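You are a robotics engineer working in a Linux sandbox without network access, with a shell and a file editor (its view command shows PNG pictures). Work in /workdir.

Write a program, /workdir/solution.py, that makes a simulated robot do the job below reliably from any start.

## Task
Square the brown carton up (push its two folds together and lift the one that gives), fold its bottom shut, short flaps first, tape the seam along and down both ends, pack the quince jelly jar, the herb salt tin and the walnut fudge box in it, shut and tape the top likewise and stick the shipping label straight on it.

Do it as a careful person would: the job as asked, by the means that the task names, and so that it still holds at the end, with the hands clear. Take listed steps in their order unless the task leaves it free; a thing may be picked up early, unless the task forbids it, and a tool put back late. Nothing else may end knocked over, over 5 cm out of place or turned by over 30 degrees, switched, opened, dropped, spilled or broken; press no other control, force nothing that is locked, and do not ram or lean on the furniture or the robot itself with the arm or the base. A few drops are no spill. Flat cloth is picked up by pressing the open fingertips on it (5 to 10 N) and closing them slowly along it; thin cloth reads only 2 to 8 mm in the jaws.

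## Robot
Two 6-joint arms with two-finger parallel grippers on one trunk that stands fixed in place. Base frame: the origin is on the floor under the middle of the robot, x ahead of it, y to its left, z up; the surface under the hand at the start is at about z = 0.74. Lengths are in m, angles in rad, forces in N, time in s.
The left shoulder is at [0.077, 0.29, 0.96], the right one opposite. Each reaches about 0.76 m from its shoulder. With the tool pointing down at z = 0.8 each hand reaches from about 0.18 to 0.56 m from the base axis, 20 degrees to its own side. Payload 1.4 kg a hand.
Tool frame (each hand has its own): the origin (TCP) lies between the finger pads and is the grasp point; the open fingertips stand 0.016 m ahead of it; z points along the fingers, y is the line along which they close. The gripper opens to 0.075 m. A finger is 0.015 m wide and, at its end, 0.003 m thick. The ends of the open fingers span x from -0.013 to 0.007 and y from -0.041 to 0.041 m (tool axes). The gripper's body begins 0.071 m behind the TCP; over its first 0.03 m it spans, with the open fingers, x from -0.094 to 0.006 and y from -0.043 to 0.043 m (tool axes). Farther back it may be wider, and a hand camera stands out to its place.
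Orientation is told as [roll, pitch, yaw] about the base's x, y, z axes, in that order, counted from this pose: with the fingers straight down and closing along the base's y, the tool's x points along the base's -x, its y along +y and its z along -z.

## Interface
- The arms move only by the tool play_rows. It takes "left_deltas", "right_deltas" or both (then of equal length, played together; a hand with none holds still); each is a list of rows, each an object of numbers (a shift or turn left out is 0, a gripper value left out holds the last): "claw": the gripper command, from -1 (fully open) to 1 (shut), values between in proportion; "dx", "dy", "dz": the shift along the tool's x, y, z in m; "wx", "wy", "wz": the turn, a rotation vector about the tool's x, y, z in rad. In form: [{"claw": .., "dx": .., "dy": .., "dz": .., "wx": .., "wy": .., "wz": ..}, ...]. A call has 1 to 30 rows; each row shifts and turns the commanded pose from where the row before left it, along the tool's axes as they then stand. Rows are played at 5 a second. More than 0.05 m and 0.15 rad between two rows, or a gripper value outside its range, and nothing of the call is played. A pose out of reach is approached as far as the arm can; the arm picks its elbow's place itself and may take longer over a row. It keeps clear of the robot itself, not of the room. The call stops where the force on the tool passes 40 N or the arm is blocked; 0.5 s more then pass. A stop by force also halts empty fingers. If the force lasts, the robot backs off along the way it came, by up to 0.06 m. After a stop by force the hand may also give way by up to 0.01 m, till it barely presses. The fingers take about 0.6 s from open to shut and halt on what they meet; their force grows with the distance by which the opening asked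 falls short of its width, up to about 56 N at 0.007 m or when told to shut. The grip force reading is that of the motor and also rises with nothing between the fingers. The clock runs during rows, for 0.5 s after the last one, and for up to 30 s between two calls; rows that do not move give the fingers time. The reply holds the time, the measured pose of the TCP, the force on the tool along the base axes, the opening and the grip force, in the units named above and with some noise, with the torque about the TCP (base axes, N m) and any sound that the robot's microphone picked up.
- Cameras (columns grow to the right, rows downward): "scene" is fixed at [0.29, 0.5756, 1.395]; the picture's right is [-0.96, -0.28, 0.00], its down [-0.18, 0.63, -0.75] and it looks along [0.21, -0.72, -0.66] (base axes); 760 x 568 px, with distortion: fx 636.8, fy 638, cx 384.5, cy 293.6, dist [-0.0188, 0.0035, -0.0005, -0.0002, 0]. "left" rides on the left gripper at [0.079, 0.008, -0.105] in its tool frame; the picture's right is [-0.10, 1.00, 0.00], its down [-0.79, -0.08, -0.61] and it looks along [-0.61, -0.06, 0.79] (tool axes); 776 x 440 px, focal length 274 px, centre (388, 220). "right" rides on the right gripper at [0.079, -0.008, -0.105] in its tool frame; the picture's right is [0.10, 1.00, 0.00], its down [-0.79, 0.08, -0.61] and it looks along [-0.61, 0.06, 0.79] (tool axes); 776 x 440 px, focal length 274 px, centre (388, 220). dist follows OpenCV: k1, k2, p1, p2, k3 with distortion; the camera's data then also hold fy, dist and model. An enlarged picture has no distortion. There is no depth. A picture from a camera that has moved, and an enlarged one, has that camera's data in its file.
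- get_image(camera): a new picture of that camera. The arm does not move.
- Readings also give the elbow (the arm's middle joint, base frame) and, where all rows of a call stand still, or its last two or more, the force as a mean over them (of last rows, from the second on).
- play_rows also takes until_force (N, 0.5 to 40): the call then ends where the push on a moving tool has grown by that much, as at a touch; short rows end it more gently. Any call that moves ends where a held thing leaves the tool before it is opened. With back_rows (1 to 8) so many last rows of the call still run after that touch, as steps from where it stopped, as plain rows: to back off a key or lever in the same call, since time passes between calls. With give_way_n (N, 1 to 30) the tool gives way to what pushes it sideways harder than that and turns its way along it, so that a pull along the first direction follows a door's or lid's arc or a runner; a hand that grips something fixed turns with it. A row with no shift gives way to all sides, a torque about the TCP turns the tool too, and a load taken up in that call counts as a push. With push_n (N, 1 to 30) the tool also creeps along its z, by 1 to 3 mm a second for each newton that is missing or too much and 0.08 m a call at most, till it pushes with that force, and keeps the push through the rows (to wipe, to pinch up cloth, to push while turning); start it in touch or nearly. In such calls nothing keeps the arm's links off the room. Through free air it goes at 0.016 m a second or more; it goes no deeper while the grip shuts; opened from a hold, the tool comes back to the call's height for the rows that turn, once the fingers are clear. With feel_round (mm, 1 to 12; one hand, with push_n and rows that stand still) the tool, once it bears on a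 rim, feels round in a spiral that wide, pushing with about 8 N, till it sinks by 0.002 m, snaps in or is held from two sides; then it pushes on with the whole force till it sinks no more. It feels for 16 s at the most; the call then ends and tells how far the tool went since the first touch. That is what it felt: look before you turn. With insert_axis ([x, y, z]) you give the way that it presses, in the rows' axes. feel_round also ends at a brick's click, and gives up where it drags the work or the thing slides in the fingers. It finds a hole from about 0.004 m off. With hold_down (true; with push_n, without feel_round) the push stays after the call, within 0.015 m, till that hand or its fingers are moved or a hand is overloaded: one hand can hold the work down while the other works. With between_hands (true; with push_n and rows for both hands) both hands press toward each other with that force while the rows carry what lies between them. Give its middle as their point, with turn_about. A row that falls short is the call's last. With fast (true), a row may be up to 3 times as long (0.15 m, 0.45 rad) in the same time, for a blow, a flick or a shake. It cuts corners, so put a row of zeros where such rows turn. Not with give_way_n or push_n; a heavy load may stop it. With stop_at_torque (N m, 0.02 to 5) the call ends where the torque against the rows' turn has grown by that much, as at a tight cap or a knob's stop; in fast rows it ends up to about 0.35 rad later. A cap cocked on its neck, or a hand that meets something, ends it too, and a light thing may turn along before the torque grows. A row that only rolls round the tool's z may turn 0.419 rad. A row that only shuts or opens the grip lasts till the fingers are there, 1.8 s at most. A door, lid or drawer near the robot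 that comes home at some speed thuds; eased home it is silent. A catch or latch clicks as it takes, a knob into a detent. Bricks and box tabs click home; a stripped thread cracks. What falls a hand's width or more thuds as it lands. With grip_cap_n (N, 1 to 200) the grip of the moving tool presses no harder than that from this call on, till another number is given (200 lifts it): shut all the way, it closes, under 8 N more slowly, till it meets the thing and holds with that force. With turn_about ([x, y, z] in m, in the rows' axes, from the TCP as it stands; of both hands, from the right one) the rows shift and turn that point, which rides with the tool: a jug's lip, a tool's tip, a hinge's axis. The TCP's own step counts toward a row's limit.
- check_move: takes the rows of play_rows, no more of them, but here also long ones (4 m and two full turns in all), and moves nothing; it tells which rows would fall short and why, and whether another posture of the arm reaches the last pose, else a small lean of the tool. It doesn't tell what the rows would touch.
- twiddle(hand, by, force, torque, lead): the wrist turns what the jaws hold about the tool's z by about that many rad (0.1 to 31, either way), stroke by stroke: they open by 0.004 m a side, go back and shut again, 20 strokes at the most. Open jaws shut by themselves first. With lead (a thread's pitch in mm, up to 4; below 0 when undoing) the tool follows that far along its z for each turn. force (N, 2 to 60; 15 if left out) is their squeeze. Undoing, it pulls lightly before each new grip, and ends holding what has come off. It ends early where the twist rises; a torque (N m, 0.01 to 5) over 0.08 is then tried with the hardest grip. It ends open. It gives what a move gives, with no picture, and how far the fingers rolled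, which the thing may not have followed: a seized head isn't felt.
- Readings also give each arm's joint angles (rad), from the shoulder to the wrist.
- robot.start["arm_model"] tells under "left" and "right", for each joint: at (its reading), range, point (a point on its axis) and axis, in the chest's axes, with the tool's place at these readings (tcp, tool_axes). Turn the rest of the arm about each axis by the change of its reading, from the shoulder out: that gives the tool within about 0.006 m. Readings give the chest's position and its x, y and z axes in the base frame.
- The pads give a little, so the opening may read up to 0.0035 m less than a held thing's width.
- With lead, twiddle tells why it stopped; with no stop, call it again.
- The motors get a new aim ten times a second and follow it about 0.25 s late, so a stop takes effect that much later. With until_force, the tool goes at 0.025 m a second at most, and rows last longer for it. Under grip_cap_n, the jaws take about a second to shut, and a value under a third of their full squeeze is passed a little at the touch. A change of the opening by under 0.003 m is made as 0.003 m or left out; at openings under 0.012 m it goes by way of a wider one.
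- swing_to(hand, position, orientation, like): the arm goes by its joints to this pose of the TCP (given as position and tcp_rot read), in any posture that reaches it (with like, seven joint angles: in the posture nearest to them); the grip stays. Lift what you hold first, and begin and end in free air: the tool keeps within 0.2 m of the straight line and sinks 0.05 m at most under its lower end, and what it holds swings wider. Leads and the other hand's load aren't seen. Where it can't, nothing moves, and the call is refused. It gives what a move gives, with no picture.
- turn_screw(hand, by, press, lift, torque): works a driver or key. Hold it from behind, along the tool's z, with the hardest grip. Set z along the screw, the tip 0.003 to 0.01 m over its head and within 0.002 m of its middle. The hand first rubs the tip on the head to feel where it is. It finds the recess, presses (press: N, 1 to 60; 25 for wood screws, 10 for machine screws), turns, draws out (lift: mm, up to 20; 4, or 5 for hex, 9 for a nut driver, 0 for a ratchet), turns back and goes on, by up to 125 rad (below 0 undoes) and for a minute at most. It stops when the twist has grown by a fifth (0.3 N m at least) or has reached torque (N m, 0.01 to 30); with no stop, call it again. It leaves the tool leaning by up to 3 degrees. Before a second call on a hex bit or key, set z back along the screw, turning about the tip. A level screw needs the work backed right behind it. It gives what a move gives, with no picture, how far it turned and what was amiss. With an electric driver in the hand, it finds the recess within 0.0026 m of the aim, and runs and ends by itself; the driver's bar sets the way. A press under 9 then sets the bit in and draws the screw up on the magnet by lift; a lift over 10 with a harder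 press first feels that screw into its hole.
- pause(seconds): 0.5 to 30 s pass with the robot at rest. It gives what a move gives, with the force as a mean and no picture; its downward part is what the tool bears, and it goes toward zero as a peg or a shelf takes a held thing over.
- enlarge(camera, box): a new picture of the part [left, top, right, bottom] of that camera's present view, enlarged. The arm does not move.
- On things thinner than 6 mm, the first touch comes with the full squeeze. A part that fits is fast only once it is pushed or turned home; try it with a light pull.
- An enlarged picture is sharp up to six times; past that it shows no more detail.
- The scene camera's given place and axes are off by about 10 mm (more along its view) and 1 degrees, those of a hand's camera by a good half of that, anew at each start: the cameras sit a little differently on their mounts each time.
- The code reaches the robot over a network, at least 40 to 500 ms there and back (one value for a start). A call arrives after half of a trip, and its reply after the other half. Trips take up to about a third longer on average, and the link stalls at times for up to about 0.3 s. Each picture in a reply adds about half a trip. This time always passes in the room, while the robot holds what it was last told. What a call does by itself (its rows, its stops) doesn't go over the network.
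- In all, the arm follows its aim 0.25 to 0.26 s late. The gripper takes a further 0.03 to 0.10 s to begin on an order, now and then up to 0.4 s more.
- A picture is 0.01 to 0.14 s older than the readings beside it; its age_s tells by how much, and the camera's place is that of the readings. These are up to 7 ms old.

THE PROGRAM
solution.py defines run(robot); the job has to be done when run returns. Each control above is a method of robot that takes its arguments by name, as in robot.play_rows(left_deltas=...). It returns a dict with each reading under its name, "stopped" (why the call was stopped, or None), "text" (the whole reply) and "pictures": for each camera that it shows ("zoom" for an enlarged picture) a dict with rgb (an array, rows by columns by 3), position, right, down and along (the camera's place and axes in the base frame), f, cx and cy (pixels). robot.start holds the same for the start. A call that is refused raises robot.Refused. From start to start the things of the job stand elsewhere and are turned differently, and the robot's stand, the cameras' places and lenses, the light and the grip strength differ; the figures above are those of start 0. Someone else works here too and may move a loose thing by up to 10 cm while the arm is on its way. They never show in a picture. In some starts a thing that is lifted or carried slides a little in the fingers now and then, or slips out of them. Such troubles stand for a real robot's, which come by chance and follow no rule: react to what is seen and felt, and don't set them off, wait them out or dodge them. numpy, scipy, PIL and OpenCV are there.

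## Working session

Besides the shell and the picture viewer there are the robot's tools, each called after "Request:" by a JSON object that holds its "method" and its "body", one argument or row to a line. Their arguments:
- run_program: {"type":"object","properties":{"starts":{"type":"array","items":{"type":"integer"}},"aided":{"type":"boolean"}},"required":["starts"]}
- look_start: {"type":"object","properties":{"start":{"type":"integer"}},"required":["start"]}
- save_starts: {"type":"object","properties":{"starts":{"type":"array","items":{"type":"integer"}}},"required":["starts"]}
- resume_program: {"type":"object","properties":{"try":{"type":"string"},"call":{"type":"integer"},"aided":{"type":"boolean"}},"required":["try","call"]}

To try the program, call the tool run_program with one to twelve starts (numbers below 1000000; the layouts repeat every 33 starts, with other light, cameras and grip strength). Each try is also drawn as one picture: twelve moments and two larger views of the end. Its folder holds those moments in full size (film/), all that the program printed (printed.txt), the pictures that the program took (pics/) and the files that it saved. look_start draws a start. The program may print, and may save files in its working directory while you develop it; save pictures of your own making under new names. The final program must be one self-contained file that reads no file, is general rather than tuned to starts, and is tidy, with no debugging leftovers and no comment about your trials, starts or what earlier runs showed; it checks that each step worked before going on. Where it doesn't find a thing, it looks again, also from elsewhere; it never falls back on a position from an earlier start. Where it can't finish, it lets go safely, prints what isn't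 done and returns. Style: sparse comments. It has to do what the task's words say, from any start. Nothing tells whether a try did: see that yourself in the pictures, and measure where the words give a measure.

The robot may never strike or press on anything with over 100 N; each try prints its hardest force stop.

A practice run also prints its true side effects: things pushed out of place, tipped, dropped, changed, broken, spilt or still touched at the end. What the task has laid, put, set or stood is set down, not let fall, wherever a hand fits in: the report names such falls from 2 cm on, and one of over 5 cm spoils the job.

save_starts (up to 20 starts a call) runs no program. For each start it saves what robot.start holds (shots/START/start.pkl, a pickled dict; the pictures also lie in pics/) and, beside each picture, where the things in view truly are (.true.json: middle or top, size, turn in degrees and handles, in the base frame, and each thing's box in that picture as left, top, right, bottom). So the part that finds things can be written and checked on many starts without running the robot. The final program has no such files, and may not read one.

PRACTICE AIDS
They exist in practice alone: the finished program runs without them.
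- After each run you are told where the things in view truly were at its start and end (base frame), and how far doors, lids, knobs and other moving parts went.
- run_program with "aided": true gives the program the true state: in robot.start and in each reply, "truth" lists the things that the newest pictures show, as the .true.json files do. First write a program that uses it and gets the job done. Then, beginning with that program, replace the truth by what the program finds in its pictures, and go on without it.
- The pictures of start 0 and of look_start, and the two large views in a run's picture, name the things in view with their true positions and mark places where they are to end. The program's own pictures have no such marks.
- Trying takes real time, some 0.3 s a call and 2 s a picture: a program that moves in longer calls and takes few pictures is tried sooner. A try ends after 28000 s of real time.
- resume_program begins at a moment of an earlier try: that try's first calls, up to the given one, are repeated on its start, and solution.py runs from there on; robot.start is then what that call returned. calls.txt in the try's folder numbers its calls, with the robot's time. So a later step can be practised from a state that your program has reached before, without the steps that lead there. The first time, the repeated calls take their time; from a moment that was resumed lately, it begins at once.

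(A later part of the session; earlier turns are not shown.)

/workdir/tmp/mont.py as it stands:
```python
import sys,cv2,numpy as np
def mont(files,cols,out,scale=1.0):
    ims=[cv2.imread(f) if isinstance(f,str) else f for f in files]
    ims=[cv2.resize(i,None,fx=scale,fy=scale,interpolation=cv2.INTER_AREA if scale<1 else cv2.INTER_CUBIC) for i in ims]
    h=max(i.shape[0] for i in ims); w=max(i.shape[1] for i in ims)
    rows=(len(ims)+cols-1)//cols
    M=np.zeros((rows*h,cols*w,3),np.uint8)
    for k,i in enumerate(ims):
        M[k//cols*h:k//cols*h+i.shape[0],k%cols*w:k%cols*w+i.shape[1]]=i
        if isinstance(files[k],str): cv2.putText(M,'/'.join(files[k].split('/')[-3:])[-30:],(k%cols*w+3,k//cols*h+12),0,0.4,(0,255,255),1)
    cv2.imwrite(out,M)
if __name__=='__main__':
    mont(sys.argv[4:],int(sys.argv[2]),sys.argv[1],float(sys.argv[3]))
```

```bash
cd /workdir && cat src/j_pack.py src/d_things.py; cat dev/lab.py; cat tmp/lab_solution.py; cat tmp/dry.sh
```

```text
# ---------------------------------------------------------------- loose things

# For each: its width in the jaws, their opening, their squeeze, its weight and its centre of mass.
GRIPS = {'box': (.05, OPEN, 12, 1.2, (0, 0, .018)), 'jar': (.054, OPEN, 25, 2.2, (0, 0, .037)),
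         'tin': (.052, OPEN, 20, 1.2, (0, 0, .03)), 'gun': (.022, .055, 200, 4.5, (.02, 0, .029))}
# For each good: its place on the carton's floor, its lean toward the middle, the tool's pitch, and the grip's place.
STOWAGE = {'box': ((0, -.038), -20, -5, .01), 'jar': ((0, .034), 12, 5, .007), 'tin': ((.067, .03), 12, 0, .007)}
FLOOR = 2 * CARD + 0.0005
SPARE = np.c_[tuple(grid(np.arange(.27, .55, .02), np.arange(0, .42, .02)))]


def over(rig, name, G):
    return [(raised(G, up), rig.solids(None, [name])) for up in (0, .06)]


def note_hold(arm, name, H):
    weight, centre = GRIPS[name][3:]
    arm.carry(apply(inv(H), points_of(name)), weight, apply(inv(H), centre), (name, H))


def take(rig, hand, name, holds, cost=0.0):
    """Grips a thing with the best of the holds. Returns the hold as it came out, with the thing amid the jaws."""
    arm, (width, jaws, squeeze, *_) = rig[hand], GRIPS[name]
    for _ in range(5):
        before = rig.places[name]
        roll = np.abs(arm.angles(before @ holds)[:, 5]) * 0.05
        H = holds[arm.select(f'take the {name}', holds, over(rig, name, before), hand_points(jaws), cost + roll)]
        rig.travel(**{hand: raised(before @ H, 0.065)}, jaws={hand: jaws})
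        G = rig.see(name, hand)
        need(lies(G) == lies(before), f'the {name} has tipped over')
        if (np.array(gap(G, before)) > [0.02, 0.2]).any():
            continue
        rig.move(**{hand: [raised(G @ H, 0.045), G @ H]}, step=0.02)
        if arm.now()[2, 3] < arm.aim[2, 3] + 0.011:
            rig.settle(hand)
            rig.grip(hand, 0, grip_cap_n=squeeze)
        if abs(arm.width - width) < 0.006:
            off = inv(G @ H) @ arm.now()
            note_hold(arm, name, H @ pose(ry(logr(off[:3, :3])[1]), off[:3, 3] * [1, 0, 1]))
            del rig.things[name]
            return arm.held[1]
        let_go(rig, hand, jaws)
        rig.move(**{hand: raised(G @ H, 0.065)})
    raise Failed(f'the {name} could not be gripped')


def lift_up(rig, hand):
    name, H = rig[hand].held
    rig.move(**{hand: raised(rig.places[name] @ H, 0.03)}, step=0.02)
    return H


def pick_up(rig, hand, name, holds, cost=0.0):
    take(rig, hand, name, holds, cost)
    return lift_up(rig, hand)


def let_go(rig, hand, width):
    rig[hand].carry()
    rig[hand].point = TIP
    rig.grip(hand, width, 4, grip_cap_n=200)


def put_down(rig, hand, G):
    name, H = rig[hand].held
    rig.travel(**{hand: raised(G @ H, 0.03)})
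    rig.move(**{hand: raised(G @ H, 0.004)}, step=0.012)
    rig[hand].carry()
    rig.note(name, G)
    rig.move(**{hand: raised(G @ H, -0.001)}, step=0.005)
    let_go(rig, hand, GRIPS[name][1])
    rig.move(**{hand: raised(G @ H, 0.065)})
    rig.see(name, hand)


def holds_on(name, pitches, along=0.007):
    """The tool's poses on a good, with the fingertips a little under its top, and the pitch of each."""
    yaw, pitch = grid((0, 180) if name == 'box' else range(0, 360, 15), pitches)
    R = rz(rad(yaw)) @ ry(rad(pitch)) @ axes(-EZ, EX)
    depth = 0.018 if name == 'box' else 0.023
    return pose(R, rz(rad(yaw)) @ EX * along + EZ * (GOODS[name][2] - depth)) @ shift(-TIP), pitch


def holds_across(yaw, pitch):
    """The tool's poses on a round good that lies, and the pitch of each."""
    return pose(ry(-rad(pitch)) @ rz(rad(yaw)) @ axes(-EZ, EX), EZ * 0.032) @ shift(EZ * 0.01 - TIP), pitch


def mover_of(G):
    return 'left' if G[1, 3] > -0.12 else 'right'


def ways_to_stand(name, G):
    """The holds by which a good can be taken from G and stood elsewhere, and their pitches."""
    if lies(G):
        return holds_across(*np.array([(0, 0, 180, 180), (35, 40, 50, 55)]))
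    return holds_on(name, range(-45, 36, 10))


def ease_of(rig, name, G):
    return rig[mover_of(G)].best_of(ways_to_stand(name, G)[0], over(rig, name, G), hand_points(OPEN))[1]


def relocate(rig, name, holds, pitch, posture, spots, cost, suits):
    """Takes a good to the cheapest free spot that suits, and sets it down there in the given posture."""
    hand = mover_of(rig.places[name])
    radius, P = np.hypot(*GOODS[name][:2]) / 2, np.c_[spots, np.full(len(spots), TABLE + 0.015)]
    cost = cost + 8 * np.maximum(0, radius + 0.035 - rig.room(P, [name]))
    inside = rig.on_table(P)
    spots = spots[inside > 0.036][np.argsort((cost + 5 * np.maximum(0, 0.055 - inside))[inside > 0.036])][:60]
    need(len(spots), f'there is no room for the {name}')
    arm, turns = rig[hand], pose(rz(rad(np.arange(0, 360, 10)))) @ posture
    reach = np.mean([arm.solve(planar(*spot, 0) @ turns[::3, None] @ holds)[1] > 0.3 for spot in spots[:20]], (0, 1))
    rig.travel(**{other_of(hand): REST[other_of(hand)]})
    H = pick_up(rig, hand, name, holds, abs(abs(pitch) - 20) * .008 - reach)
    for spot in spots:
        G = planar(*spot, 0)
        q, margin = arm.solve(G @ turns @ H)
        good = (rig.room(apply(G @ turns, points_of(name)), [name]).min(1) > 0.015) & (margin > 0.15)
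        good[good] = [suits(G @ turn) for turn in turns[good]]
        k, merit = arm.best_of(turns @ H, over(rig, name, G), hand_points(OPEN), abs(q[:, 5]) * 0.1 + ~good)
        if merit > 0.5 and good[k]:
            put_down(rig, hand, G @ turns[k])
            return
    raise Failed(f'there is no room for the {name}')


def move_good(rig, name, spots, cost, suits=lambda G: True):
    """Stands a good elsewhere. One that lies the wrong way for that is first turned round."""
    G = rig.places[name]
    if lies(G) and ease_of(rig, name, G) < 0.3:
        holds, pitch = holds_across(*grid((0, 180), (75, 90, 105, 120)))
        relocate(rig, name, holds, pitch - 70, LYING['lying ' + name], SPARE,
                 np.linalg.norm(SPARE - G[:2, 3], axis=1), lambda G: ease_of(rig, name, G) > 0.7)
    relocate(rig, name, *ways_to_stand(name, rig.places[name]), np.eye(4), spots, cost, suits)


def move_away(rig, name, points, room):
    away = np.linalg.norm(SPARE[:, None] - points[:, :2], axis=2).min(1)
    near = np.linalg.norm(SPARE - rig.places[name][:2, 3], axis=1)
    move_good(rig, name, SPARE, near + 10 * np.maximum(0, room - away))


def make_room(rig, flat, sliding, passing=()):
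    """Moves the goods that stand where the carton or the left hand will pass."""
    half = Carton(flat, rad(45))
    states = [*passing, Carton(flat, FLAT), Carton(flat, rad(105)), *plan_standing(rig, half)[3],
              *(standing(*SQUARED, rad(angle)) for angle in (90, 140)), standing(*TURNED)]
    hand = [flat @ on_strip(-.145, 0) @ plan_opening(rig, flat)[0]]
    if sliding:
        hold = shift(-EX * .01) @ plan_slide(rig, rig.carton.frame, flat)[0]['left']
        hand += [rig.carton.frame @ hold, flat @ hold]
    swept = np.vstack([*(state.points() for state in states), *apply(np.array(hand), hand_points(0))])
    for name in sorted(GOODS, key=lambda name: -rig.places[name][1, 3]):
        low = swept[swept[:, 2] < TABLE + GOODS[name][2] + 0.03]
        if distance(rig.things[name][''], low).min() < 0.025:
            move_away(rig, name, low, 0.05 + GOODS[name][0] / 2)


def unblock(rig, name):
    """Moves the neighbours that leave the hand no good way to take a good."""
    G = rig.places[name]
    gaps = {other: gap(rig.places[other], G)[0] for other in GOODS if other != name and other in rig.places}
    for other in sorted(gaps, key=gaps.get):
        if gaps[other] < 0.17 and ease_of(rig, name, G) < 0.45:
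            move_away(rig, other, G[None, :3, 3], 0.19)


def stow(rig, name):
    """The right hand sets a good down in the carton, leaning so that the hand stays clear of the walls."""
    (x, y), lean, pitch, along = STOWAGE[name]
    holds = holds_on(name, [pitch], along)[0]

    def in_reach(G):
        return rig['right'].best_of(holds, over(rig, name, G), hand_points(OPEN))[1] > 0.6

    if (np.abs(apply(inv(rig.carton.lid()), rig.places[name][:3, 3])[:2]) < [LONG / 2, SHORT / 2]).all():
        print(f'The {name} is seen in the carton, into which it has slipped, and is left as it lies.')
        del rig.places[name], rig.things[name]
        return
    if lies(rig.places[name]) or not in_reach(rig.places[name]):
        unblock(rig, name)
        spots = np.c_[tuple(grid(np.arange(.29, .48, .02), np.arange(-.06, .11, .02)))]
        move_good(rig, name, spots, np.linalg.norm(spots - [.32, -.02], axis=1), in_reach)
    rig.travel(left=REST['left'])
    pick_up(rig, 'right', name, holds)
    lid = rig.see_carton(rig.carton).lid()
    floor = planar(*lid[:2, 3], heading(lid[:3, 0]), TABLE + FLOOR)
    edge = -np.sign(y) * GOODS[name][1] / 2 * EY

    def inside(up, part):
        T = floor @ shift(np.array([x, y * part, up]) + edge) @ pose(rx(rad(lean) * part)) @ shift(-edge)
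        return rig['right'].within_reach(T @ holds[0])

    way = [inside(*point) for point in ((.198, 0), (.15, 0), (.1, .3), (.06, .75), (.015, 1))]
    rig.travel(right=way[0])
    rig.move(right=way[1:], step=0.025)
    rig.settle('right')
    rig.move(right=inside(-0.002, 1), step=0.008)
    rig.debug('stowed')
    let_go(rig, 'right', GOODS[name][1] + 0.01)
    del rig.places[name]
    rig.move(right=[inside(0, 1) @ shift(-EZ * 0.03), *way[2:0:-1], inside(0.18, 0)], step=0.025)
    rig.travel(right=REST['right'])
# ---------------------------------------------------------------- the things

LONG, SHORT, CARD, FLAP = 0.21, 0.145, 0.0035, 0.0735
CREASE = {'front': 0.053, 'right': 0.049, 'back': 0.053, 'left': 0.049}
ENDS = {'bottom': -1, 'top': 1}
LID = 0.053 + CARD / 2
FRONT, BACK = ('front', 'bottom'), ('back', 'bottom')
SHORTS = (('right', 'bottom'), ('left', 'bottom'))


class Carton:
    """Frame: middle of the front wall's outside; x to the right wall, y to the top, z to the back wall."""

    def __init__(self, frame, angle, flaps=None):
        self.frame, self.angle, self.flaps = frame, angle, dict(flaps or {})

    def but(self, frame=None, angle=None, flaps=None):
        return Carton(self.frame if frame is None else frame, self.angle if angle is None else angle,
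                      {**self.flaps, **(flaps or {})})

    def wall(self, name):
        """Frame on the inside of a wall, at the fold where it begins (x along it, z inward), and its length."""
        turn, x, up, length = {'front': (0, -1, 0, LONG), 'right': (self.angle, 1, 0, SHORT),
                               'back': (np.pi, 1, 1, LONG), 'left': (np.pi + self.angle, -1, 1, SHORT)}[name]
        fold = np.array([x * LONG / 2, 0, CARD]) + up * SHORT * ry(-self.angle)[:, 0]
        return self.frame @ pose(ry(-turn), fold), length

    def flap(self, name, end, angle=None):
        """Frame in the middle of a flap's crease: y toward its free edge, z to its inner side."""
        W, length = self.wall(name)
        angle = self.flaps.get((name, end), 0) if angle is None else angle
        return W @ pose(rz(np.pi * (end == 'bottom')) @ rx(angle), [length / 2, ENDS[end] * CREASE[name], -CARD / 2])

    def panels(self):
        """Name, frame and two opposite corners of each piece of card."""
        for name, half in CREASE.items():
            W, length = self.wall(name)
            yield name, W, [0, -half, -CARD], [length, half, 0]
            for end in ENDS:
                yield (name, end), self.flap(name, end), [CARD - length / 2, 0, -CARD / 2], \
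                    [length / 2 - CARD, FLAP, CARD / 2]

    def solids(self, without=()):
        return {str(name): box(T, lo, hi) for name, T, lo, hi in self.panels() if name not in without}

    def points(self):
        return np.vstack([apply(T, shell(lo, [*hi[:2], lo[2]], 0.035)) for _, T, lo, hi in self.panels()])

    def resting(self):
        return self.but(raised(self.frame, TABLE - self.points()[:, 2].min()))

    def upright(self):
        """Whether it stands on a shut end."""
        return self.flaps.get(('front', 'top')) == np.pi / 2

    def middle(self):
        return apply(self.frame, EZ * CARD + SHORT / 2 * ry(-self.angle)[:, 0])

    def lid(self):
        """Frame on the shut 'bottom': x along the seam to the right wall, y to the back wall, z outward."""
        return pose(self.frame[:3, :3] @ rx(np.pi / 2), self.middle() - self.frame[:3, 1] * LID)

    def folded(self, front, back, short=None):
        """The same carton with its 'bottom' flaps folded by so many degrees."""
        shorts = {} if short is None else dict.fromkeys(SHORTS, rad(short))
        return self.but(flaps={FRONT: rad(front), BACK: rad(back), **shorts})


def standing(x, y, yaw, angle=np.pi / 2, upright=False):
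    """The carton on end. Its upper end is called 'bottom'; the lower one is shut once it is turned for packing."""
    c = Carton(pose(rz(yaw) @ rx(-np.pi / 2)), angle, {(name, 'top'): upright * np.pi / 2 for name in CREASE})
    return c.but(shift([x, y, TABLE + (LID if upright else CREASE['front'] + FLAP)] - c.middle()) @ c.frame)


GOODS = {'box': (.11, .05, .036), 'jar': (.054, .054, .075), 'tin': (.052, .052, .06)}
LYING = {f'lying {name}': pose(ry(np.pi / 2), [-GOODS[name][2] / 2, 0, GOODS[name][0] / 2]) for name in ('jar', 'tin')}
ROLLER = np.array([.1415, -.0505, .029])
LABEL, LABEL_HEIGHT = np.array([0.1, 0.064]), 0.075


def lies(T):
    return T[2, 2] < 0.5


def solids_of(name, T):
    """The solids of a loose thing that stands at T; those of the label are its stand's."""
    if name == 'gun':
        return {'roll': cylinder(T @ shift([.037, .0075, 0]), .0545, 0, .058),
                'roller': cylinder(T @ shift(ROLLER * [1, 1, 0]), .012, 0, .056),
                'blade': box(T, [.09, -.045, 0], [.135, -.022, .056]),
                'handle': box(T, [-.1535, -.028, .014], [-.03, -.006, .044])}
    if name == 'label':
        return {'post': box(T, [-.004, -.024, 0], [.07, .024, .074]),
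                'plate': box(T, [-.022, -.021, .068], [.065, .021, .074]),
                'foot': box(T, [-.0225, -.045, 0], [.0825, .045, .017])}
    x, y, z = GOODS[name]
    return {'': box(T, [-x / 2, -y / 2, 0], [x / 2, y / 2, z]) if name == 'box' else cylinder(T, x / 2, 0, z)}


def points_of(name):
    if name == 'gun':
        return np.vstack([rings([.037, .0075], .0545, (0, .029, .058), 16), rings(ROLLER, .012, (0, .029, .056), 8),
                          shell([-.1535, -.028, .014], [-.03, -.006, .044], .025)])
    x, y, z = GOODS[name]
    return shell([-x / 2, -y / 2, 0], [x / 2, y / 2, z], .02) if name == 'box' else rings([0, 0], x / 2, (0, z / 2, z))
"""Development harness: loads src/*.py, adds truth-based looking, marks and prints."""
import os, sys, glob, pickle, time
for _f in sorted(glob.glob('/workdir/src/[a-z]_*.py')): exec(compile(open(_f).read(), _f, 'exec'))
np.set_printoptions(precision=3, suppress=True, linewidth=220)
DRY = bool(os.environ.get('DRY')); deg = np.degrees
< truncated lines 315-317 >
...Carton from one picture's truth."""
    t = {x['name'].replace('brown carton ', ''): x for x in things}
    w = [v['now'] if 'back' not in k else 180-v['now'] for k, v in t.items() if k.endswith('wall')]
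    if not w: return None
    c = Carton(np.eye(4), rad(w[0])); P = []; Q = []; A = []; B = []
    for k, v in t.items():
        s = k.split()
        if k == 'brown carton': P.append(EZ*CARD/2); Q.append(v['centre'])
        elif s[-1] == 'wall':
            W, L = c.wall(s[0]); P.append(apply(W, [L/2, 0, -CARD/2])); Q.append(v['centre']); A.append(-EY); B.append(v['axis'])
        elif s[-1] == 'flap':
            F = c.flap(s[0], s[1], 0); P.append(F[:3, 3]); Q.append(v['pivot']); A.append(F[:3, 0]); B.append(v['axis']); c.flaps[s[0], s[1]] = rad(v['now'])
    P, Q = np.array(P), np.array(Q); R = Rotation.align_vectors(np.r_[Q-Q.mean(0), np.array(B)*.07], np.r_[P-P.mean(0), np.array(A)*.07])[0].as_matrix()
    c.frame = pose(R, Q.mean(0)-R@P.mean(0)); return c
def describe(c):
    R = c.frame[:3, :3]
    return (f"mid={mm(c.middle())} x={R[:,0].round(2)} y={R[:,1].round(2)} wall={deg(c.angle):.1f} " +
            ' '.join(f'{k[0][0]}{k[1][0]}={deg(a):.0f}' for k, a in sorted(c.flaps.items(), key=lambda a: a[0][::-1]) if abs(a) > .03))
def why(arm, H, stages, P, grace=0.):
    for F, S, *f in stages:
        q, m = arm.solve(F@H); lean = leaning(arm.hand, q, f[0])-q if f else 0.; d = {k: arm.clearance(q[None], P, {k: v}, grace, .03, lean)[0] for k, v in S.items()}; k = min(d, key=d.get)
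        print(f'     p={mm((F@H)[:3,3])} z={(F@H)[:3,2].round(2)} q={q.round(2)} m={m:.2f} {k} {d[k]*1000:.0f}')
def canon(c, packed=None):
    """True carton relabelled so that its upper end is 'bottom' and x points to the left."""
    if abs(c.frame[2,1])<.7: return c
    M=c.middle(); R=c.frame[:3,:3]; fl=dict(c.flaps); ang=c.angle; sw={'front':'back','back':'front','left':'right','right':'left','top':'bottom','bottom':'top'}
    if R[2,1]>0: R=R@rx(np.pi); ang=np.pi-ang; fl={(sw[n] if n in('front','back') else n,sw[e]):a for (n,e),a in fl.items()}
    if R[1,0]<0: R=R@ry(np.pi); fl={(sw[n],e):a for (n,e),a in fl.items()}
    n=Carton(pose(R),ang,fl); return n.but(shift(M-n.middle())@n.frame)

NAMES={'box':'walnut fudge box','jar':'quince jelly jar','tin':'herb salt tin','gun':'red tape gun','label':'shipping label'}
OPT=dict(cheat=False,debug=True,quiet=False,roller=1)
def _getstate(v): return {k:x for k,x in v.__dict__.items() if k!='colour'}
def _setstate(v,d):
    v.__dict__.update(d); red,green,blue=np.log(cv2.GaussianBlur(v.rgb.astype(np.float32),(0,0),.6)+4).transpose(2,0,1)
    v.colour=np.dstack([red-green,green-blue,(red+green+blue)/3]); v.colour[~v.free]=np.nan
View.__getstate__=_getstate; View.__setstate__=_setstate
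def caller(k=2): return sys._getframe(k).f_code.co_name
def cdiff(c,t):
    d=logr(c.frame[:3,:3]@t.frame[:3,:3].T); fl=[f'{k[0][0]}{k[1][0]}{deg(c.flaps.get(k,0)-a):+.0f}' for k,a in t.flaps.items() if abs(c.flaps.get(k,0)-a)>.1]
    e=(c.middle()-t.middle())*1000; bad=np.linalg.norm(e)>6 or np.linalg.norm(d)>.06 or abs(c.angle-t.angle)>.08
    return f"err={e.round(1)} rot={deg(d).round(1)} wall{deg(c.angle-t.angle):+.1f} {' '.join(fl)}",bad
class Lab(Job):
    def __init__(s, robot):
        s.n=0; s.t=0; s.truth={}; s.tc=None; s.M=np.eye(4); s.fits=[]; s.take(robot.start); Job.__init__(s,robot)
    def take(s,r):
        if r.get('truth') and not DRY:
            for t in r['truth']: s.truth[t['name']]=t
            s.tc=true_carton(r['truth']) or s.tc
    def true(s): return canon(s.tc.but(s.M@s.tc.frame))
    def true_place(s,name):
        t=s.truth[NAMES[name]]; return s.M@planar(*t['centre'][:2],rad(t['yaw']+90*(name=='label')))
    def call(s,name,**k):
        r=Job.call(s,name,**k); s.n+=1; s.take(r)
        if name=='play_rows' and not DRY:
            with open('joints.pkl','ab') as f:
                for h,a in s.arms.items():
                    if h+'_deltas' in k: q=ik(h,a.read)[0]; pickle.dump(dict(n=s.n,hand=h,cmd=ik(h,a.command)[0],read=q,aim=a.angles(a.aim),at=a.joints(),give=a.give(q,a.push),lag=a.lag,push=a.push,weight=a.weight,rows=len(k[h+'_deltas']),F=r[h+'_force'],who=caller(4)+'.'+caller(3)),f)
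        if OPT.get('w') and name=='play_rows' and 'right_deltas' in k: print('    w',s.n,caller(4),caller(3),len(k['right_deltas']),r['right_width'],r['right_grip_force'],mm(s['right'].now()[:3,3]))
        if any('out of reach' in k for k in r): print('  SHORT',s.n,caller(4),caller(5),[k for k in r if 'out of reach' in k][0][:150])
        if 'left_position' in r:
            s.r=r; s.t=r['time']; extra=[l for l in r['text'].split('\n') if l.strip() and not l.startswith(('time','left_','right_','chest','left joints','right joints','stops so far'))]
            if extra: print('  TEXT',s.n,' / '.join(extra)[:200])
        return r
    def play(s,paths,jaws=None,pushes=None,**o):
        if DRY:
            out={}
            for h,p in paths.items():
                a=s[h]; q=a.angles(np.array(p[::2]+p[-1:])); P=np.vstack([hand_points(np.ravel((jaws or {}).get(h,a.jaws))[-1]),a.load])
                push=np.reshape((pushes or {}).get(h,a.push),(-1,3))[-1]; lean=np.zeros(q.shape); lean[-1]=a.give(q[-1],push)
                for k,v in s.solids(None if len(paths)==2 else h,['carton']).items():
                    if k not in('table','load') and (d:=a.clearance(q,P[:len(P)-len(a.load)*k.startswith('told')],{k:v},lean=lean).min())<.003 and not (k.split()[0] in NAMES and k.split()[0]==getattr(s,'cur',0)): out[h[0]+':'+k]=int(d*1000)
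            if len(paths)==2:
                d=min(s['right'].clearance(s['right'].angles(paths['right'][min(i,len(paths['right'])-1)])[None],s['right'].points(),s['left'].solids(paths['left'][min(i,len(paths['left'])-1)],s['left'].jaws))[0] for i in range(0,max(map(len,paths.values())),2))
                if d<.005: out['arms']=int(d*1000)
            f=sys._getframe(1)
            while f.f_code.co_name in('move','press','grip','settle','together','play'): f=f.f_back
            if out: print('  CLOSE',f.f_code.co_name,f.f_lineno,out)
        Job.play(s,paths,jaws,pushes,**o)
        if DRY:
            for h,w in (jaws or {}).items():
                if np.ravel(w)[-1]==0:
                    f=sys._getframe(1); W=.002
                    while f:
                        if f.f_code.co_name=='take': W=GRIPS[f.f_locals['name']][0]
                        f=f.f_back
                    s[h].width=s.robot.w[h]=W
    def survey(s):
        if not DRY:
            Job.survey(s); print('  found',*[f"{k} {mm((s.places[k]-s.true_place(k))[:2,3])}" for k in NAMES if NAMES[k] in s.truth],'table',mm(s.table[:2,3]),deg(heading(s.table[:3,0])).round(),s.width,len(s.things['others'])); return
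        L=pickle.load(open('/workdir/dev/layouts.pkl','rb'))[s.robot.n]; s.believe(Carton(L['carton'],FLAT)); s.table,s.width,s.things['others']=L['table']
        for k in NAMES: s.note(k,L[k])
        R=np.random.default_rng(s.robot.n+100*int(os.environ.get('SEED',0)))
        for h in HANDS:
            if os.environ.get('SEED'):
                o=rad(np.clip(R.normal(size=6)*[.3,.3,.4,4,1.8,3.3],-7.5,7.5)); s[h].adjust(o,shift(fk(h,PLAIN)[:3,3]-fk(h,PLAIN+o)[:3,3]+R.normal(size=3)*.003))
            s.robot.T[h]=s[h].read=ASIDE[h]; s[h].aim=s[h].tool(s[h].joints()); s[h].sync()
        if os.environ.get('SEED'): print('off',*[deg(s[h].offsets[3:5]).round().astype(int) for h in HANDS])
    def debug_cal(s,x,a,b):
        t=s.truth['brown carton']; s.M=planar(*x[-3:])@inv(planar(*t['centre'][:2],rad(t['yaw'])))
        print(f'  cal {np.median(abs(a)):.2f} {np.median(abs(b)):.2f}',*[f'{deg(y[:6]).round(1)} {mm(y[12:17])}' for y in np.split(x[:-3],2)],'flat',mm(x[-3:-1]),deg(x[-1]).round(),'off',mm(x[-3:-1]-t['centre'][:2]),(deg(x[-1])-t['yaw']).round(1))
    def see(s,name,hand,**k):
        s.cur=name
        if DRY:
            if k: s.visit(hand,s.places[name][:3,3]+EZ*.04,[.4,0,-1],.22)
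            return s.places[name]
        s.truth.pop(NAMES[name],None); before=s.places[name]; s.seen=[]
        try: G=Job.see(s,name,hand,**k)
        finally: pickle.dump((s.seen,name,before,s.true_place(name) if NAMES[name] in s.truth else None),open(f'see_{s.n:03}.pkl','wb'))
        if NAMES[name] in s.truth:
            T=s.true_place(name); print(f'[{s.n} {s.t:.0f}s] {caller()} {name} at',mm(G[:2,3]),'moved',mm((G-before)[:2,3]),'err',((G-T)[:2,3]*1000).round(1),deg(wrap(heading(G[:3,0])-heading(T[:3,0]),SYMMETRY[name] or 1e-9)).round(1),'tilt',s.truth[NAMES[name]].get('tilt'),len(s.seen))
        return G
    def view(s,*a,**k):
        if DRY: return None
        v=Job.view(s,*a,**k); s.seen=getattr(s,'seen',[])[-7:]+[v]; return v
    def debug_fit(s,views,guesses,radius,c,share,error):
        s.fits.append(f"{''.join(v.camera[0] for v in views)}:{share:.2f}/{error*1000:.1f}"); s.last=(views,guesses,radius)
    def see_carton(s,*guesses,**k):
        if DRY: s.believe(guesses[0]); return s.carton
        who=caller(3) if caller() in('review','confirm') else caller(); who+='?'*(caller()=='confirm')
        s.fits=[]
        try: c=Job.see_carton(s,*guesses,**k)
        except Failed:
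            if not OPT['cheat']: raise
            c=guesses[0]
        finally: pickle.dump((*s.last,s.true()),open(f'fit_{s.n:03}.pkl','wb'))
        t=s.true(); text,bad=cdiff(c,t); print(f'[{s.n} {s.t:.0f}s]',who,describe(t),'|',text,*s.fits,'BAD'*int(bad))
        if bad and OPT['cheat']:
            g=min(guesses,key=lambda g:gap(g.frame,t.frame)[1]+abs(g.angle-t.angle)); s.believe(g.but(t.frame,t.angle if g.angle!=FLAT else None,{k:a for k,a in t.flaps.items() if g.flaps.get(k)!=np.pi/2}))
        return s.carton
    def debug(s,tag):
        if tag.startswith('HITCH'): print(f'[{s.n} {s.t:.0f}s]',tag); assert not DRY,tag
        if DRY or not OPT['debug']: return
        s.call('get_image',camera='scene'); c=s.true(); F=c.lid() if abs(c.frame[2,1])>.7 else c.frame
        print(f'[{s.n} {s.t:.0f}s] ({tag})',describe(c),*[f"{h[0]}:{mm(apply(inv(F)@s[h].now(),s[h].point))} e={mm(F[:3,:3].T@(apply(s[h].now(),s[h].point)-apply(s[h].aim,s[h].point)))}" for h in HANDS])
    def debug_roller(s,lid,H,place,along,up):
        if DRY or not OPT['roller']: return
        R=s['right']; G=R.now()@inv(H); r=s.r; t=''
        if OPT['roller']==2 or OPT['roller']==3 and tuple(place[:2]) in((-120.5,-24),(0,12),(120.5,-33)):
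            s.truth.pop(NAMES['gun'],None); s.call('get_image',camera='scene'); g=s.truth.get(NAMES['gun'])
            if g:
                L=s.true().lid(); c,h=apply(s.M,g['centre']),apply(s.M,g['handles'][0]); Q=Rotation.align_vectors([h-c,G[:3,2]],[[-.094,-.017,0],EZ],[np.inf,1])[0].as_matrix()
                t=f"true {mm(apply(inv(L),c+Q@(ROLLER-[0,0,.029])))} slip {deg(logr(G[:3,:3].T@Q)).round(0)} tilt {g['tilt']} lid {mm((inv(lid)@L)[:3,3])}"
        print(f"   {s.n} {np.array([*place,along,up])} at {mm(apply(inv(lid)@G,ROLLER))} w {R.width*1000:.1f} F {(lid[:3,:3].T@r['right_force']).round(0)}",t)
    def debug_hold(s,view,T,H,x,share,width):
        print(f'  hold {s.n}',mm((inv(BACKHAND)@H)[:3,3]),(x*[1000,1000,57.3,1000]).round(1),f'{share:.2f} w {width*1000:.1f} {s["right"].width*1000:.1f}'); pickle.dump((view,T,H),open(f'hold_{s.n:03}.pkl','wb'))
    def debug_tape(s,views,F,lengths):
        print('  tape',''.join(v.camera[0] for v in views),tape_cover(views,F,lengths)); pickle.dump((views,F,lengths,s.true()),open(f'tape_{s.n:03}_{len(lengths)}_{lengths[0]*1000:.0f}.pkl','wb'))
    def debug_label(s,views,L,x,share,errors):
        t=s.truth.get(NAMES['label']); print('  label',''.join(v.camera[0] for v in views),(x*[1000,1000,57,1000,57,57]).round(1),f'{share:.2f}',(errors[:3]*[1000,1000,57]).round(1),'true',mm(apply(s.M,t['centre'])-L[:3,3]),deg(wrap(rad(t['yaw']+90)+heading(s.M[:3,0])-heading(L[:3,0]),np.pi)).round(1),t['tilt'])
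        pickle.dump((views,L),open(f'label_{s.n:03}.pkl','wb'))
    def mark(s,name):
        if not DRY: pickle.dump({k:v for k,v in s.__dict__.items() if k not in('robot','seen','last','r')},open(f'mark_{name}.pkl','wb')); print('MARK',name,'call',s.n)
def describe(c):
    R=c.frame[:3,:3]
    return (f"{mm(c.middle())} yaw={deg(heading(R[:,0])):.0f} up={R[2,1]:.2f} wall={deg(c.angle):.1f} "+' '.join(f'{k[0][0]}{k[1][0]}={deg(a):.0f}' for k,a in sorted(c.flaps.items(),key=lambda a:a[0][::-1]) if abs(a)>.05 and not(k[1]=='top' and abs(a-1.57)<.1)))
_best_of=Limb.best_of
def best_of(arm,options,*a,**k):
    i,m=_best_of(arm,options,*a,**k); f=sys._getframe(1)
    if (f.f_code.co_name=='select' or (f.f_code.co_name=='choose' and f.f_locals['spread'] is None)) and m<(.45 if OPT["quiet"] else OPT.get("low",.5)):
        T=a[0][0][0]@(options[i] if np.ndim(options)==3 else options[0,i]); print(f"  low {arm.hand[0]} {f.f_locals['what']}: m={m:.2f} z={T[:3,2].round(2)}")
        if m<OPT.get('why',.2) and np.ndim(options)==3 and not OPT['quiet']: why(arm,options[i],a[0],a[1],a[4] if len(a)>4 else 0.)
    return i,m
Limb.best_of=best_of
if DRY: short_of_flap=lambda *a:.004
def start(robot,steps,mark=None):
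    if not DRY: sys.stdout=open('log.txt','w',buffering=1)
    if mark:
        g=Lab.__new__(Lab); g.__dict__.update(pickle.load(open(f'/workdir/runs/{mark}.pkl','rb'))); g.robot=robot
        if DRY: robot.T={h:g[h].command for h in HANDS}; robot.w={h:g[h].width for h in HANDS}
    else: g=Lab(robot)
    for k in steps:
        try:
            g.expect()
            if callable(k): k(g)
            else: STEPS[k][1](g); g.mark(f's{k}')
        except Failed as e:
            print('FAILED',k,e)
            if DRY and not OPT['quiet']: raise
            break
    return g
if DRY:
    taped=lambda rig: [rig.travel(**{h:view_pose(rig,h,apply(rig.carton.lid(),[w*.1085,0,-.025]),-w*rig.carton.lid()[:3,0]-.7*EZ,.26)}) or rig.travel(**{h:b}) for h,w,b in (('right',-1,rig['right'].aim),('left',1,rig['left'].aim))]
    see_label=lambda rig,L,loose:(np.eye(4),1)
    def see_hold(rig,H,x=None):
        y=np.array([0,0,0 if x is None else rad(float(os.environ.get('TILT',0))),0]); note_hold(rig['right'],'gun',slid(H,y)); rig['right'].point=apply(inv(slid(H,y)),ROLLER); rig.sounds=type('L',(list,),{'clear':lambda s:None})(['rip']); return y
    Arm.realign=lambda s:None
    _now=Arm.now; Arm.now=lambda s: s.aim if hasattr(s,'aim') else _now(s)
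def torques(g,F):
    for h in HANDS:
        a=g[h]; qc=ik(h,a.command)[0]; qr=ik(h,a.read)[0]; R=F[:3,:3].T
        print(f'     {h[0]} cmd-read',mm(qc-qr),'ff',mm(a.give(qr,a.push)),'lag',a.lag.round(1),'miss',mm(a.angles(a.aim)-a.joints()),'F',(R@g.r[h+'_force']).round(0))
import sys; sys.path.insert(0,'/workdir/dev')
from lab import *
def run(robot): start(robot,range(11))
#!/bin/bash
# dry.sh "range(11)" [layouts...]
cd /workdir; export SKIP="low l square,low r fold,low l bend,gun[ 360 -660]30,low r take the gun"; SEED=${SEED:-1} timeout 560 python tmp/dall.py "$@" 2>&1 | cut -c1-${W:-220}
```

```bash
cd /workdir && cp -r src tmp/src_bak21 && (time W=300 tmp/dry.sh "range(11)" 321 28 31) 2>&1 | tail -20; cat runs/113_start259/printed.txt; grep -n "" runs/114_start259/log.txt | head -40
```

```text
321 (26s,799s): off [ 3 -1] [-4  1]; gun[ 240 -520]0; twist to[ 401 -138]-114; low r turn the carton over: m=0.23; box[330 -20]; jar[330 -20]; tin[330 -20]; CLOSE sweep 280 {'r:others 1': -4}; CLOSE roll_on 127 {'r:others 1': -1}
28 (25s,790s): off [2 3] [ 1 -1]; gun[ 380 -660]20; jar[550 220]; slide[12  3]-10; box[390   0]; jar[390 -20]; tin[390 -20]
31 (21s,761s): off [-2  4] [-6  0]; gun[ 360 -660]20; box[330 100]; jar[350 -20]; tin[350 -20]

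real	0m46.102s
user	1m10.932s
sys	0m0.163s
Starting afresh, since the flat carton lies out of reach.
Starting afresh, since the flat carton lies out of reach.
Starting afresh, since the flat carton lies out of reach.
Starting afresh, since the flat carton lies out of reach.
Starting afresh, since the flat carton lies out of reach.
Starting afresh, since the flat carton lies out of reach.
Starting afresh, since the flat carton lies out of reach.
Starting afresh, since the flat carton lies out of reach.
Starting afresh, since the flat carton lies out of reach.
Starting afresh, since the flat carton lies out of reach.
Starting afresh, since the flat carton lies out of reach.
Stopped, since the flat carton lies out of reach. Not done: square the carton up, fold the bottom shut, tape the bottom, turn the carton over, pack the goods, fold the top shut, tape the top, stick the label on.
1:  cal 0.51 0.28 [-0.4  1.5 -1.5 -1.4 -3.5 -0.6] [ 5  2  4 -7 -5] [-0.2 -0.2  0.1 -0.4  1.3 -1.8] [-5 -2  4 -1 -6] flat [ 497 -117] -71.0 off [-5 -2] -0.5
2:  found box [2 1] jar [ 2 -1] tin [3 0] gun [2 1] label [ 1 -2] table [ 240 -820] -1.0 1.27 3
3:MARK s0 call 45
4:[47 130s] take gun at [ 449 -518] moved [ 1 -4] err [ 3.1 -2.6] 0.2 tilt 0 1
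5:[56 146s] put_down gun at [ 356 -660] moved [-4  0] err [ 2.5 -2.5] 0.3 tilt 0 1
6:MARK s1 call 56
7:[59 157s] take jar at [439  63] moved [-1  2] err [1.5 1.6] 0.0 tilt 0 1
8:[69 178s] put_down jar at [545 220] moved [-5  0] err [-0.9  2.4] 0.0 tilt 0 1
9:[73 183s] slide_flat? [ 521 -185  746] yaw=-71 up=0.00 wall=2.0  | err=[ 0.1  0.7 -0.2] rot=[-0.1 -0.  -0.2] wall+0.0  slr:0.82/1.2 
10:[77 192s] (squeezed) [ 521 -185  746] yaw=-71 up=0.00 wall=2.0  l:[-110   -6    2] e=[ 2 -6 -2] r:[254  -3   3] e=[-2 -3 -1]
11:[79 195s] (slid) [ 525 -185  747] yaw=-80 up=-0.01 wall=2.0  l:[-107   -7    2] e=[ 5 -5  0] r:[251  -3   4] e=[-3  4  0]
12:[84 199s] slide_flat [ 523 -186  746] yaw=-80 up=0.00 wall=2.0  | err=[-0.4  0.6 -0.3] rot=[-0.  0. -0.] wall+0.0  slr:0.57/1.3 
13:[88 206s] open_up? [ 523 -186  746] yaw=-80 up=0.00 wall=2.0  | err=[ 0.4  0.3 -0.2] rot=[-0.1 -0.   0.1] wall+0.0  slr:0.86/1.1 
14:[93 214s] (pin -0.1270 0.0056) [ 524 -187  746] yaw=-80 up=0.00 wall=2.0  l:[  24 -127    5] e=[2 0 1] r:[257 -73  39] e=[ 2 -1 -1]
15:[98 222s] (pin -0.1231 0.0009) [ 524 -187  746] yaw=-80 up=0.00 wall=2.0  l:[  24 -123    6] e=[3 0 2] r:[257 -73  39] e=[ 2 -1 -1]
16:[103 231s] (touch) [ 524 -186  746] yaw=-80 up=-0.00 wall=2.0  l:[  26 -124    7] e=[4 0 4] r:[250 -73   7] e=[2 0 3]
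17:[105 234s] (18 0.0028 0.0031) [ 525 -180  767] yaw=-80 up=0.00 wall=18.3  l:[  26 -124    7] e=[3 1 3] r:[241 -76  40] e=[ 0  0 -3]
18:[107 237s] (36 0.0031 0.0034) [ 524 -170  785] yaw=-80 up=0.00 wall=34.8  l:[  27 -124    7] e=[3 2 3] r:[219 -79  77] e=[ 2 -2 -2]
19:[109 239s] (58 0.0045 0.0067) [ 523 -152  802] yaw=-79 up=-0.00 wall=53.7 rb=4 l:[  27 -125    7] e=[2 3 4] r:[187 -78 111] e=[7 1 0]
20:[111 243s] (103 0.0048 0.0032) [512 -94 815] yaw=-79 up=0.00 wall=102.6 rb=4 l:[  27 -125    8] e=[2 3 4] r:[ 83 -80 127] e=[ 0 -3 -2]
21:[113 246s] (eased) [ 524 -158  796] yaw=-79 up=-0.00 wall=46.7  l:[  27 -125    7] e=[2 3 4] r:[222 -82 146] e=[ 0 -1 -1]
22:[116 251s] (unpinned) [ 525 -158  796] yaw=-79 up=-0.00 wall=46.6  l:[  24 -161   39] e=[ 1 -1  0] r:[222 -83 147] e=[ 0 -2  0]
23:[120 257s] open_up [ 525 -158  796] yaw=-79 up=-0.00 wall=46.6  | err=[ 0.3  0.4 -0.6] rot=[-0.  -0.  -0.1] wall-0.3  slr:0.63/1.6 
24:MARK half call 120
25:[124 268s] stand_up? [ 525 -158  797] yaw=-79 up=-0.00 wall=46.6  | err=[-0.4  0.2 -0.2] rot=[-0. -0.  0.] wall+0.1  slr:0.64/1.6 
26:[130 287s] (stood) [ 438 -156  871] yaw=136 up=-1.00 wall=54.1  l:[ 448 -160  168] e=[-1  1 -2] r:[11 62 40] e=[ 2 -4  6]
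27:[132 290s] (let go) [ 433 -150  866] yaw=139 up=-1.00 wall=54.0  l:[ 423 -175  192] e=[-1  1 -2] r:[ 2 70 33] e=[ 0  0 -3]
28:[136 293s] stand_up [ 433 -150  866] yaw=139 up=-1.00 wall=54.0  | err=[ 3.  -1.2  0.1] rot=[-0.  0. -1.] wall+0.2  slr:0.64/2.6 
29:MARK stood call 136
30:[140 301s] square_up? [ 433 -150  866] yaw=139 up=-1.00 wall=54.0  | err=[ 1.5 -0.8  0.1] rot=[-0.   0.  -0.2] wall+0.2  slr:0.76/2.1 
31:[146 317s] (sheared) [ 418 -151  873] yaw=126 up=-1.00 wall=135.0 bb=-12 fb=-18 l:[ 82 -65  31] e=[ -5 -11   0] r:[-54  58  31] e=[13 11 -6]
32:[152 324s] square_up [ 414 -161  866] yaw=121 up=-1.00 wall=86.2 fb=-7 | err=[ 1.9 -0.4  0.1] rot=[ 0.   0.  -0.1] wall+0.3  slr:0.77/2.3 
33:MARK s2 call 152
```

```bash
cd /workdir && sed -n 1,400p runs/113_start259/calls.txt | cut -c1-110 | sed -n 75,130p; ls runs/113_start259 runs/113_start259/film; ls runs/113_start259/pics | sed -n 1,200p | tr '\n' ' '
```

```text
75 194.8 s play_rows
76 196.9 s play_rows
77 198.9 s play_rows
78 200.6 s play_rows
79 203.2 s play_rows
80 204.9 s play_rows
81 206.7 s play_rows
82 207.2 s enlarge
83 208.0 s get_image
84 208.8 s get_image
85 213.9 s play_rows
86 214.3 s enlarge
87 215.1 s get_image
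88 215.8 s get_image
89 218.1 s play_rows
90 220.4 s play_rows
91 222.2 s play_rows
92 222.7 s get_image
93 224.7 s play_rows
94 227.1 s play_rows
95 228.9 s play_rows
96 229.4 s get_image
97 231.4 s play_rows
98 233.3 s play_rows
99 235.1 s play_rows
100 237.0 s play_rows
101 239.6 s play_rows
102 242.0 s play_rows
103 243.7 s play_rows
104 245.5 s play_rows
105 252.1 s play_rows
106 252.6 s enlarge
107 253.3 s get_image
108 254.1 s get_image
109 262.4 s play_rows
110 262.8 s enlarge
111 263.5 s get_image
112 264.3 s get_image
113 266.5 s play_rows
114 268.8 s play_rows
115 270.6 s play_rows
116 271.1 s get_image
117 273.1 s play_rows
118 275.5 s play_rows
119 277.2 s play_rows
120 277.7 s get_image
121 279.7 s play_rows
122 281.7 s play_rows
123 283.1 s play_rows
124 284.4 s play_rows
125 286.2 s play_rows
126 288.3 s play_rows
127 290.8 s play_rows
128 293.1 s play_rows
129 295.0 s play_rows
130 296.8 s play_rows
runs/113_start259:
calls.txt
film
film.png
pics
printed.txt
solution.py

runs/113_start259/film:
00_0s.png
01_27s.png
02_60s.png
03_90s.png
04_153s.png
05_201s.png
06_266s.png
07_332s.png
08_422s.png
09_559s.png
10_750s.png
11_917s.png
000_left.json 000_left.png 000_right.json 000_right.png 000_scene.json 000_scene.png 001_zoom.json 001_zoom.png 005_left.json 005_left.png 007_left.json 007_left.png 010_left.json 010_left.png 013_left.json 013_left.png 015_left.json 015_left.png 018_left.json 018_left.png 021_left.json 021_left.png 023_left.json 023_left.png 026_left.json 026_left.png 028_left.json 028_left.png 033_right.json 033_right.png 036_right.json 036_right.png 038_right.json 038_right.png 041_right.json 041_right.png 044_right.json 044_right.png 047_right.json 047_right.png 049_right.json 049_right.png 052_right.json 052_right.png 054_right.json 054_right.png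 057_right.json 057_right.png 059_zoom.json 059_zoom.png 062_right.json 062_right.png 073_right.json 073_right.png 077_left.json 077_left.png 088_left.json 088_left.png 091_zoom.json 091_zoom.png 092_left.json 092_left.png 093_right.json 093_right.png 103_zoom.json 103_zoom.png 104_left.json 104_left.png 105_right.json 105_right.png 108_zoom.json 108_zoom.png 109_left.json 109_left.png 110_right.json 110_right.png 114_left.json 114_left.png 119_left.json 119_left.png 130_zoom.json 130_zoom.png 132_left.json 132_left.png 133_right.json 133_right.png 135_zoom.json 135_zoom.png 136_left.json 136_left.png 137_right.json 137_right.png 142_left.json 142_left.png 146_left.json 146_left.png 160_zoom.json 160_zoom.png 161_left.json 161_left.png 162_right.json 162_right.png 165_zoom.json 165_zoom.png 166_left.json 166_left.png 167_right.json 167_right.png 171_left.json 171_left.png 175_left.json 175_left.png 188_zoom.json 188_zoom.png 189_left.json 189_left.png 190_right.json 190_right.png 192_zoom.json 192_zoom.png 193_left.json 193_left.png 194_right.json 194_right.png 199_left.json 199_left.png 203_left.json 203_left.png 214_zoom.json 214_zoom.png 215_left.json 215_left.png 216_right.json 216_right.png 219_zoom.json 219_zoom.png 220_left.json 220_left.png 221_right.json 221_right.png 225_left.json 225_left.png 229_left.json 229_left.png 233_left.json 233_left.png 244_zoom.json 244_zoom.png 245_left.json 245_left.png 246_right.json 246_right.png 256_zoom.json 256_zoom.png 257_left.json 257_left.png 258_right.json 258_right.png 268_zoom.json 268_zoom.png 269_left.json 269_left.png 270_right.json 270_right.png 272_right.json 272_right.png 283_zoom.json 283_zoom.png 284_left.json 284_left.png 285_right.json 285_right.png 287_right.json 287_right.png 298_zoom.json 298_zoom.png 299_left.json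 299_left.png 300_right.json 300_right.png 302_right.json 302_right.png 313_zoom.json 313_zoom.png 314_left.json 314_left.png 315_right.json 315_right.png 325_zoom.json 325_zoom.png 326_left.json 326_left.png 327_right.json 327_right.png 329_right.json 329_right.png 340_zoom.json 340_zoom.png 341_left.json 341_left.png 
```

```bash
cd /workdir && python tmp/mont.py tmp/m.png 2 1 runs/113_start259/pics/114_left.png runs/113_start259/pics/119_left.png runs/113_start259/pics/142_left.png runs/113_start259/pics/146_left.png; ls runs/114_start259/pics | tr '\n' ' ' | cut -c1-3000; grep -n "def short_of_flap" -A32 src/g_seeing.py
```

```text
000_left.json 000_left.png 000_right.json 000_right.png 000_scene.json 000_scene.png 001_zoom.json 001_zoom.png 005_left.json 005_left.png 007_left.json 007_left.png 010_left.json 010_left.png 013_left.json 013_left.png 015_left.json 015_left.png 018_left.json 018_left.png 021_left.json 021_left.png 023_left.json 023_left.png 026_left.json 026_left.png 028_left.json 028_left.png 033_right.json 033_right.png 036_right.json 036_right.png 038_right.json 038_right.png 041_right.json 041_right.png 044_right.json 044_right.png 047_right.json 047_right.png 049_right.json 049_right.png 052_right.json 052_right.png 054_right.json 054_right.png 057_right.json 057_right.png 059_zoom.json 059_zoom.png 062_right.json 062_right.png 073_right.json 073_right.png 077_left.json 077_left.png 089_left.json 089_left.png 091_zoom.json 091_zoom.png 092_left.json 092_left.png 093_right.json 093_right.png 098_scene.json 098_scene.png 100_scene.json 100_scene.png 103_zoom.json 103_zoom.png 104_left.json 104_left.png 105_right.json 105_right.png 108_zoom.json 108_zoom.png 109_left.json 109_left.png 110_right.json 110_right.png 114_left.json 114_left.png 115_scene.json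 115_scene.png 119_left.json 119_left.png 120_scene.json 120_scene.png 125_scene.json 125_scene.png 127_scene.json 127_scene.png 129_scene.json 129_scene.png 131_scene.json 131_scene.png 133_scene.json 133_scene.png 135_scene.json 135_scene.png 138_scene.json 138_scene.png 140_zoom.json 140_zoom.png 141_left.json 141_left.png 142_right.json 142_right.png 145_zoom.json 145_zoom.png 146_left.json 146_left.png 147_right.json 147_right.png 154_scene.json 154_scene.png 156_scene.json 156_scene.png 158_zoom.json 158_zoom.png 159_left.json 159_left.png 160_right.json 160_right.png 162_zoom.json 162_zoom.png 163_left.json 163_left.png 164_right.json 164_right.png 171_scene.json 171_scene.png 175_zoom.json 175_zoom.png 176_left.json 176_left.png 177_right.json 177_right.png 
113:def short_of_flap(view, C, tip):
114-    """How far the flat carton's upper flap begins beyond a fingertip, along the carton's y."""
115-    eye, tip = apply(inv(C), [view.eye, tip])
116-    level = eye + (tip - eye) * (eye[2] - 0.0095) / (eye[2] - tip[2])
117-    offsets = np.arange(-160, 141) / 4000
118-    P = apply(C, level + np.stack(np.meshgrid(np.arange(-.04, -.009, .002), offsets, [0]), -1)[:, :, 0])
119-    light, tan = (np.ma.masked_invalid(view.read(view.tinted(tint), P)).mean(1).filled(np.nan)
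120-                  for tint in ((0, 0, 1), (0, 3, .5)))
121-    line = np.minimum(np.roll(light, 8), np.roll(light, -8)) - light
122-    score = line + np.roll(line, 30) + np.roll(tan, 18) - np.roll(tan, 42)
123-    return offsets[45 + np.nan_to_num(score[45:-10], nan=-9).argmax()]
124-
125-
126-def plan_view(views, things):
127-    """Cells on the table's plane, and how much lighter than the table each mostly looks (nan at known things)."""
128-    cells = np.stack(np.meshgrid(np.arange(10, 90) / 100, np.arange(-100, 55) / 100, [TABLE]), -1)[:, :, 0]
129-    known = [solid for solids in things.values() for solid in solids.values()]
130-    away = np.min([distance(solid, cells + EZ * z) for solid in known for z in (.005, .03)], 0)
131-    beside = np.min([distance(solid, cells) for solid in things['carton'].values()], 0) < 0.06
132-    layers = []
133-    for camera in {view.camera for view in views}:
134-        light = np.array([np.where(pierces(known, view.eye, cells.reshape(-1, 3) - view.eye).reshape(away.shape),
135-                                   np.nan, view.read(view.tinted((0, 1, 1), 1.5), cells, 0))
136-                          for view in views if view.camera == camera])
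137-        layers += list(light - np.nanmedian(light[:, beside & (away > 0.02)]))
138-    return cells, np.where(away > 0.025, np.ma.median(np.ma.masked_invalid(layers), 0).filled(np.nan), np.nan)
139-
140-
141-def map_table(views, things, middle):
142-    """A frame on the table's right front corner (x to the back), its width, and boxes round unknown things on it."""
143-    cells, light = plan_view(views, things)
144-    along, deep = np.meshgrid(np.arange(-100, 101) / 100, np.arange(-35, 36) / 100)
145-
```

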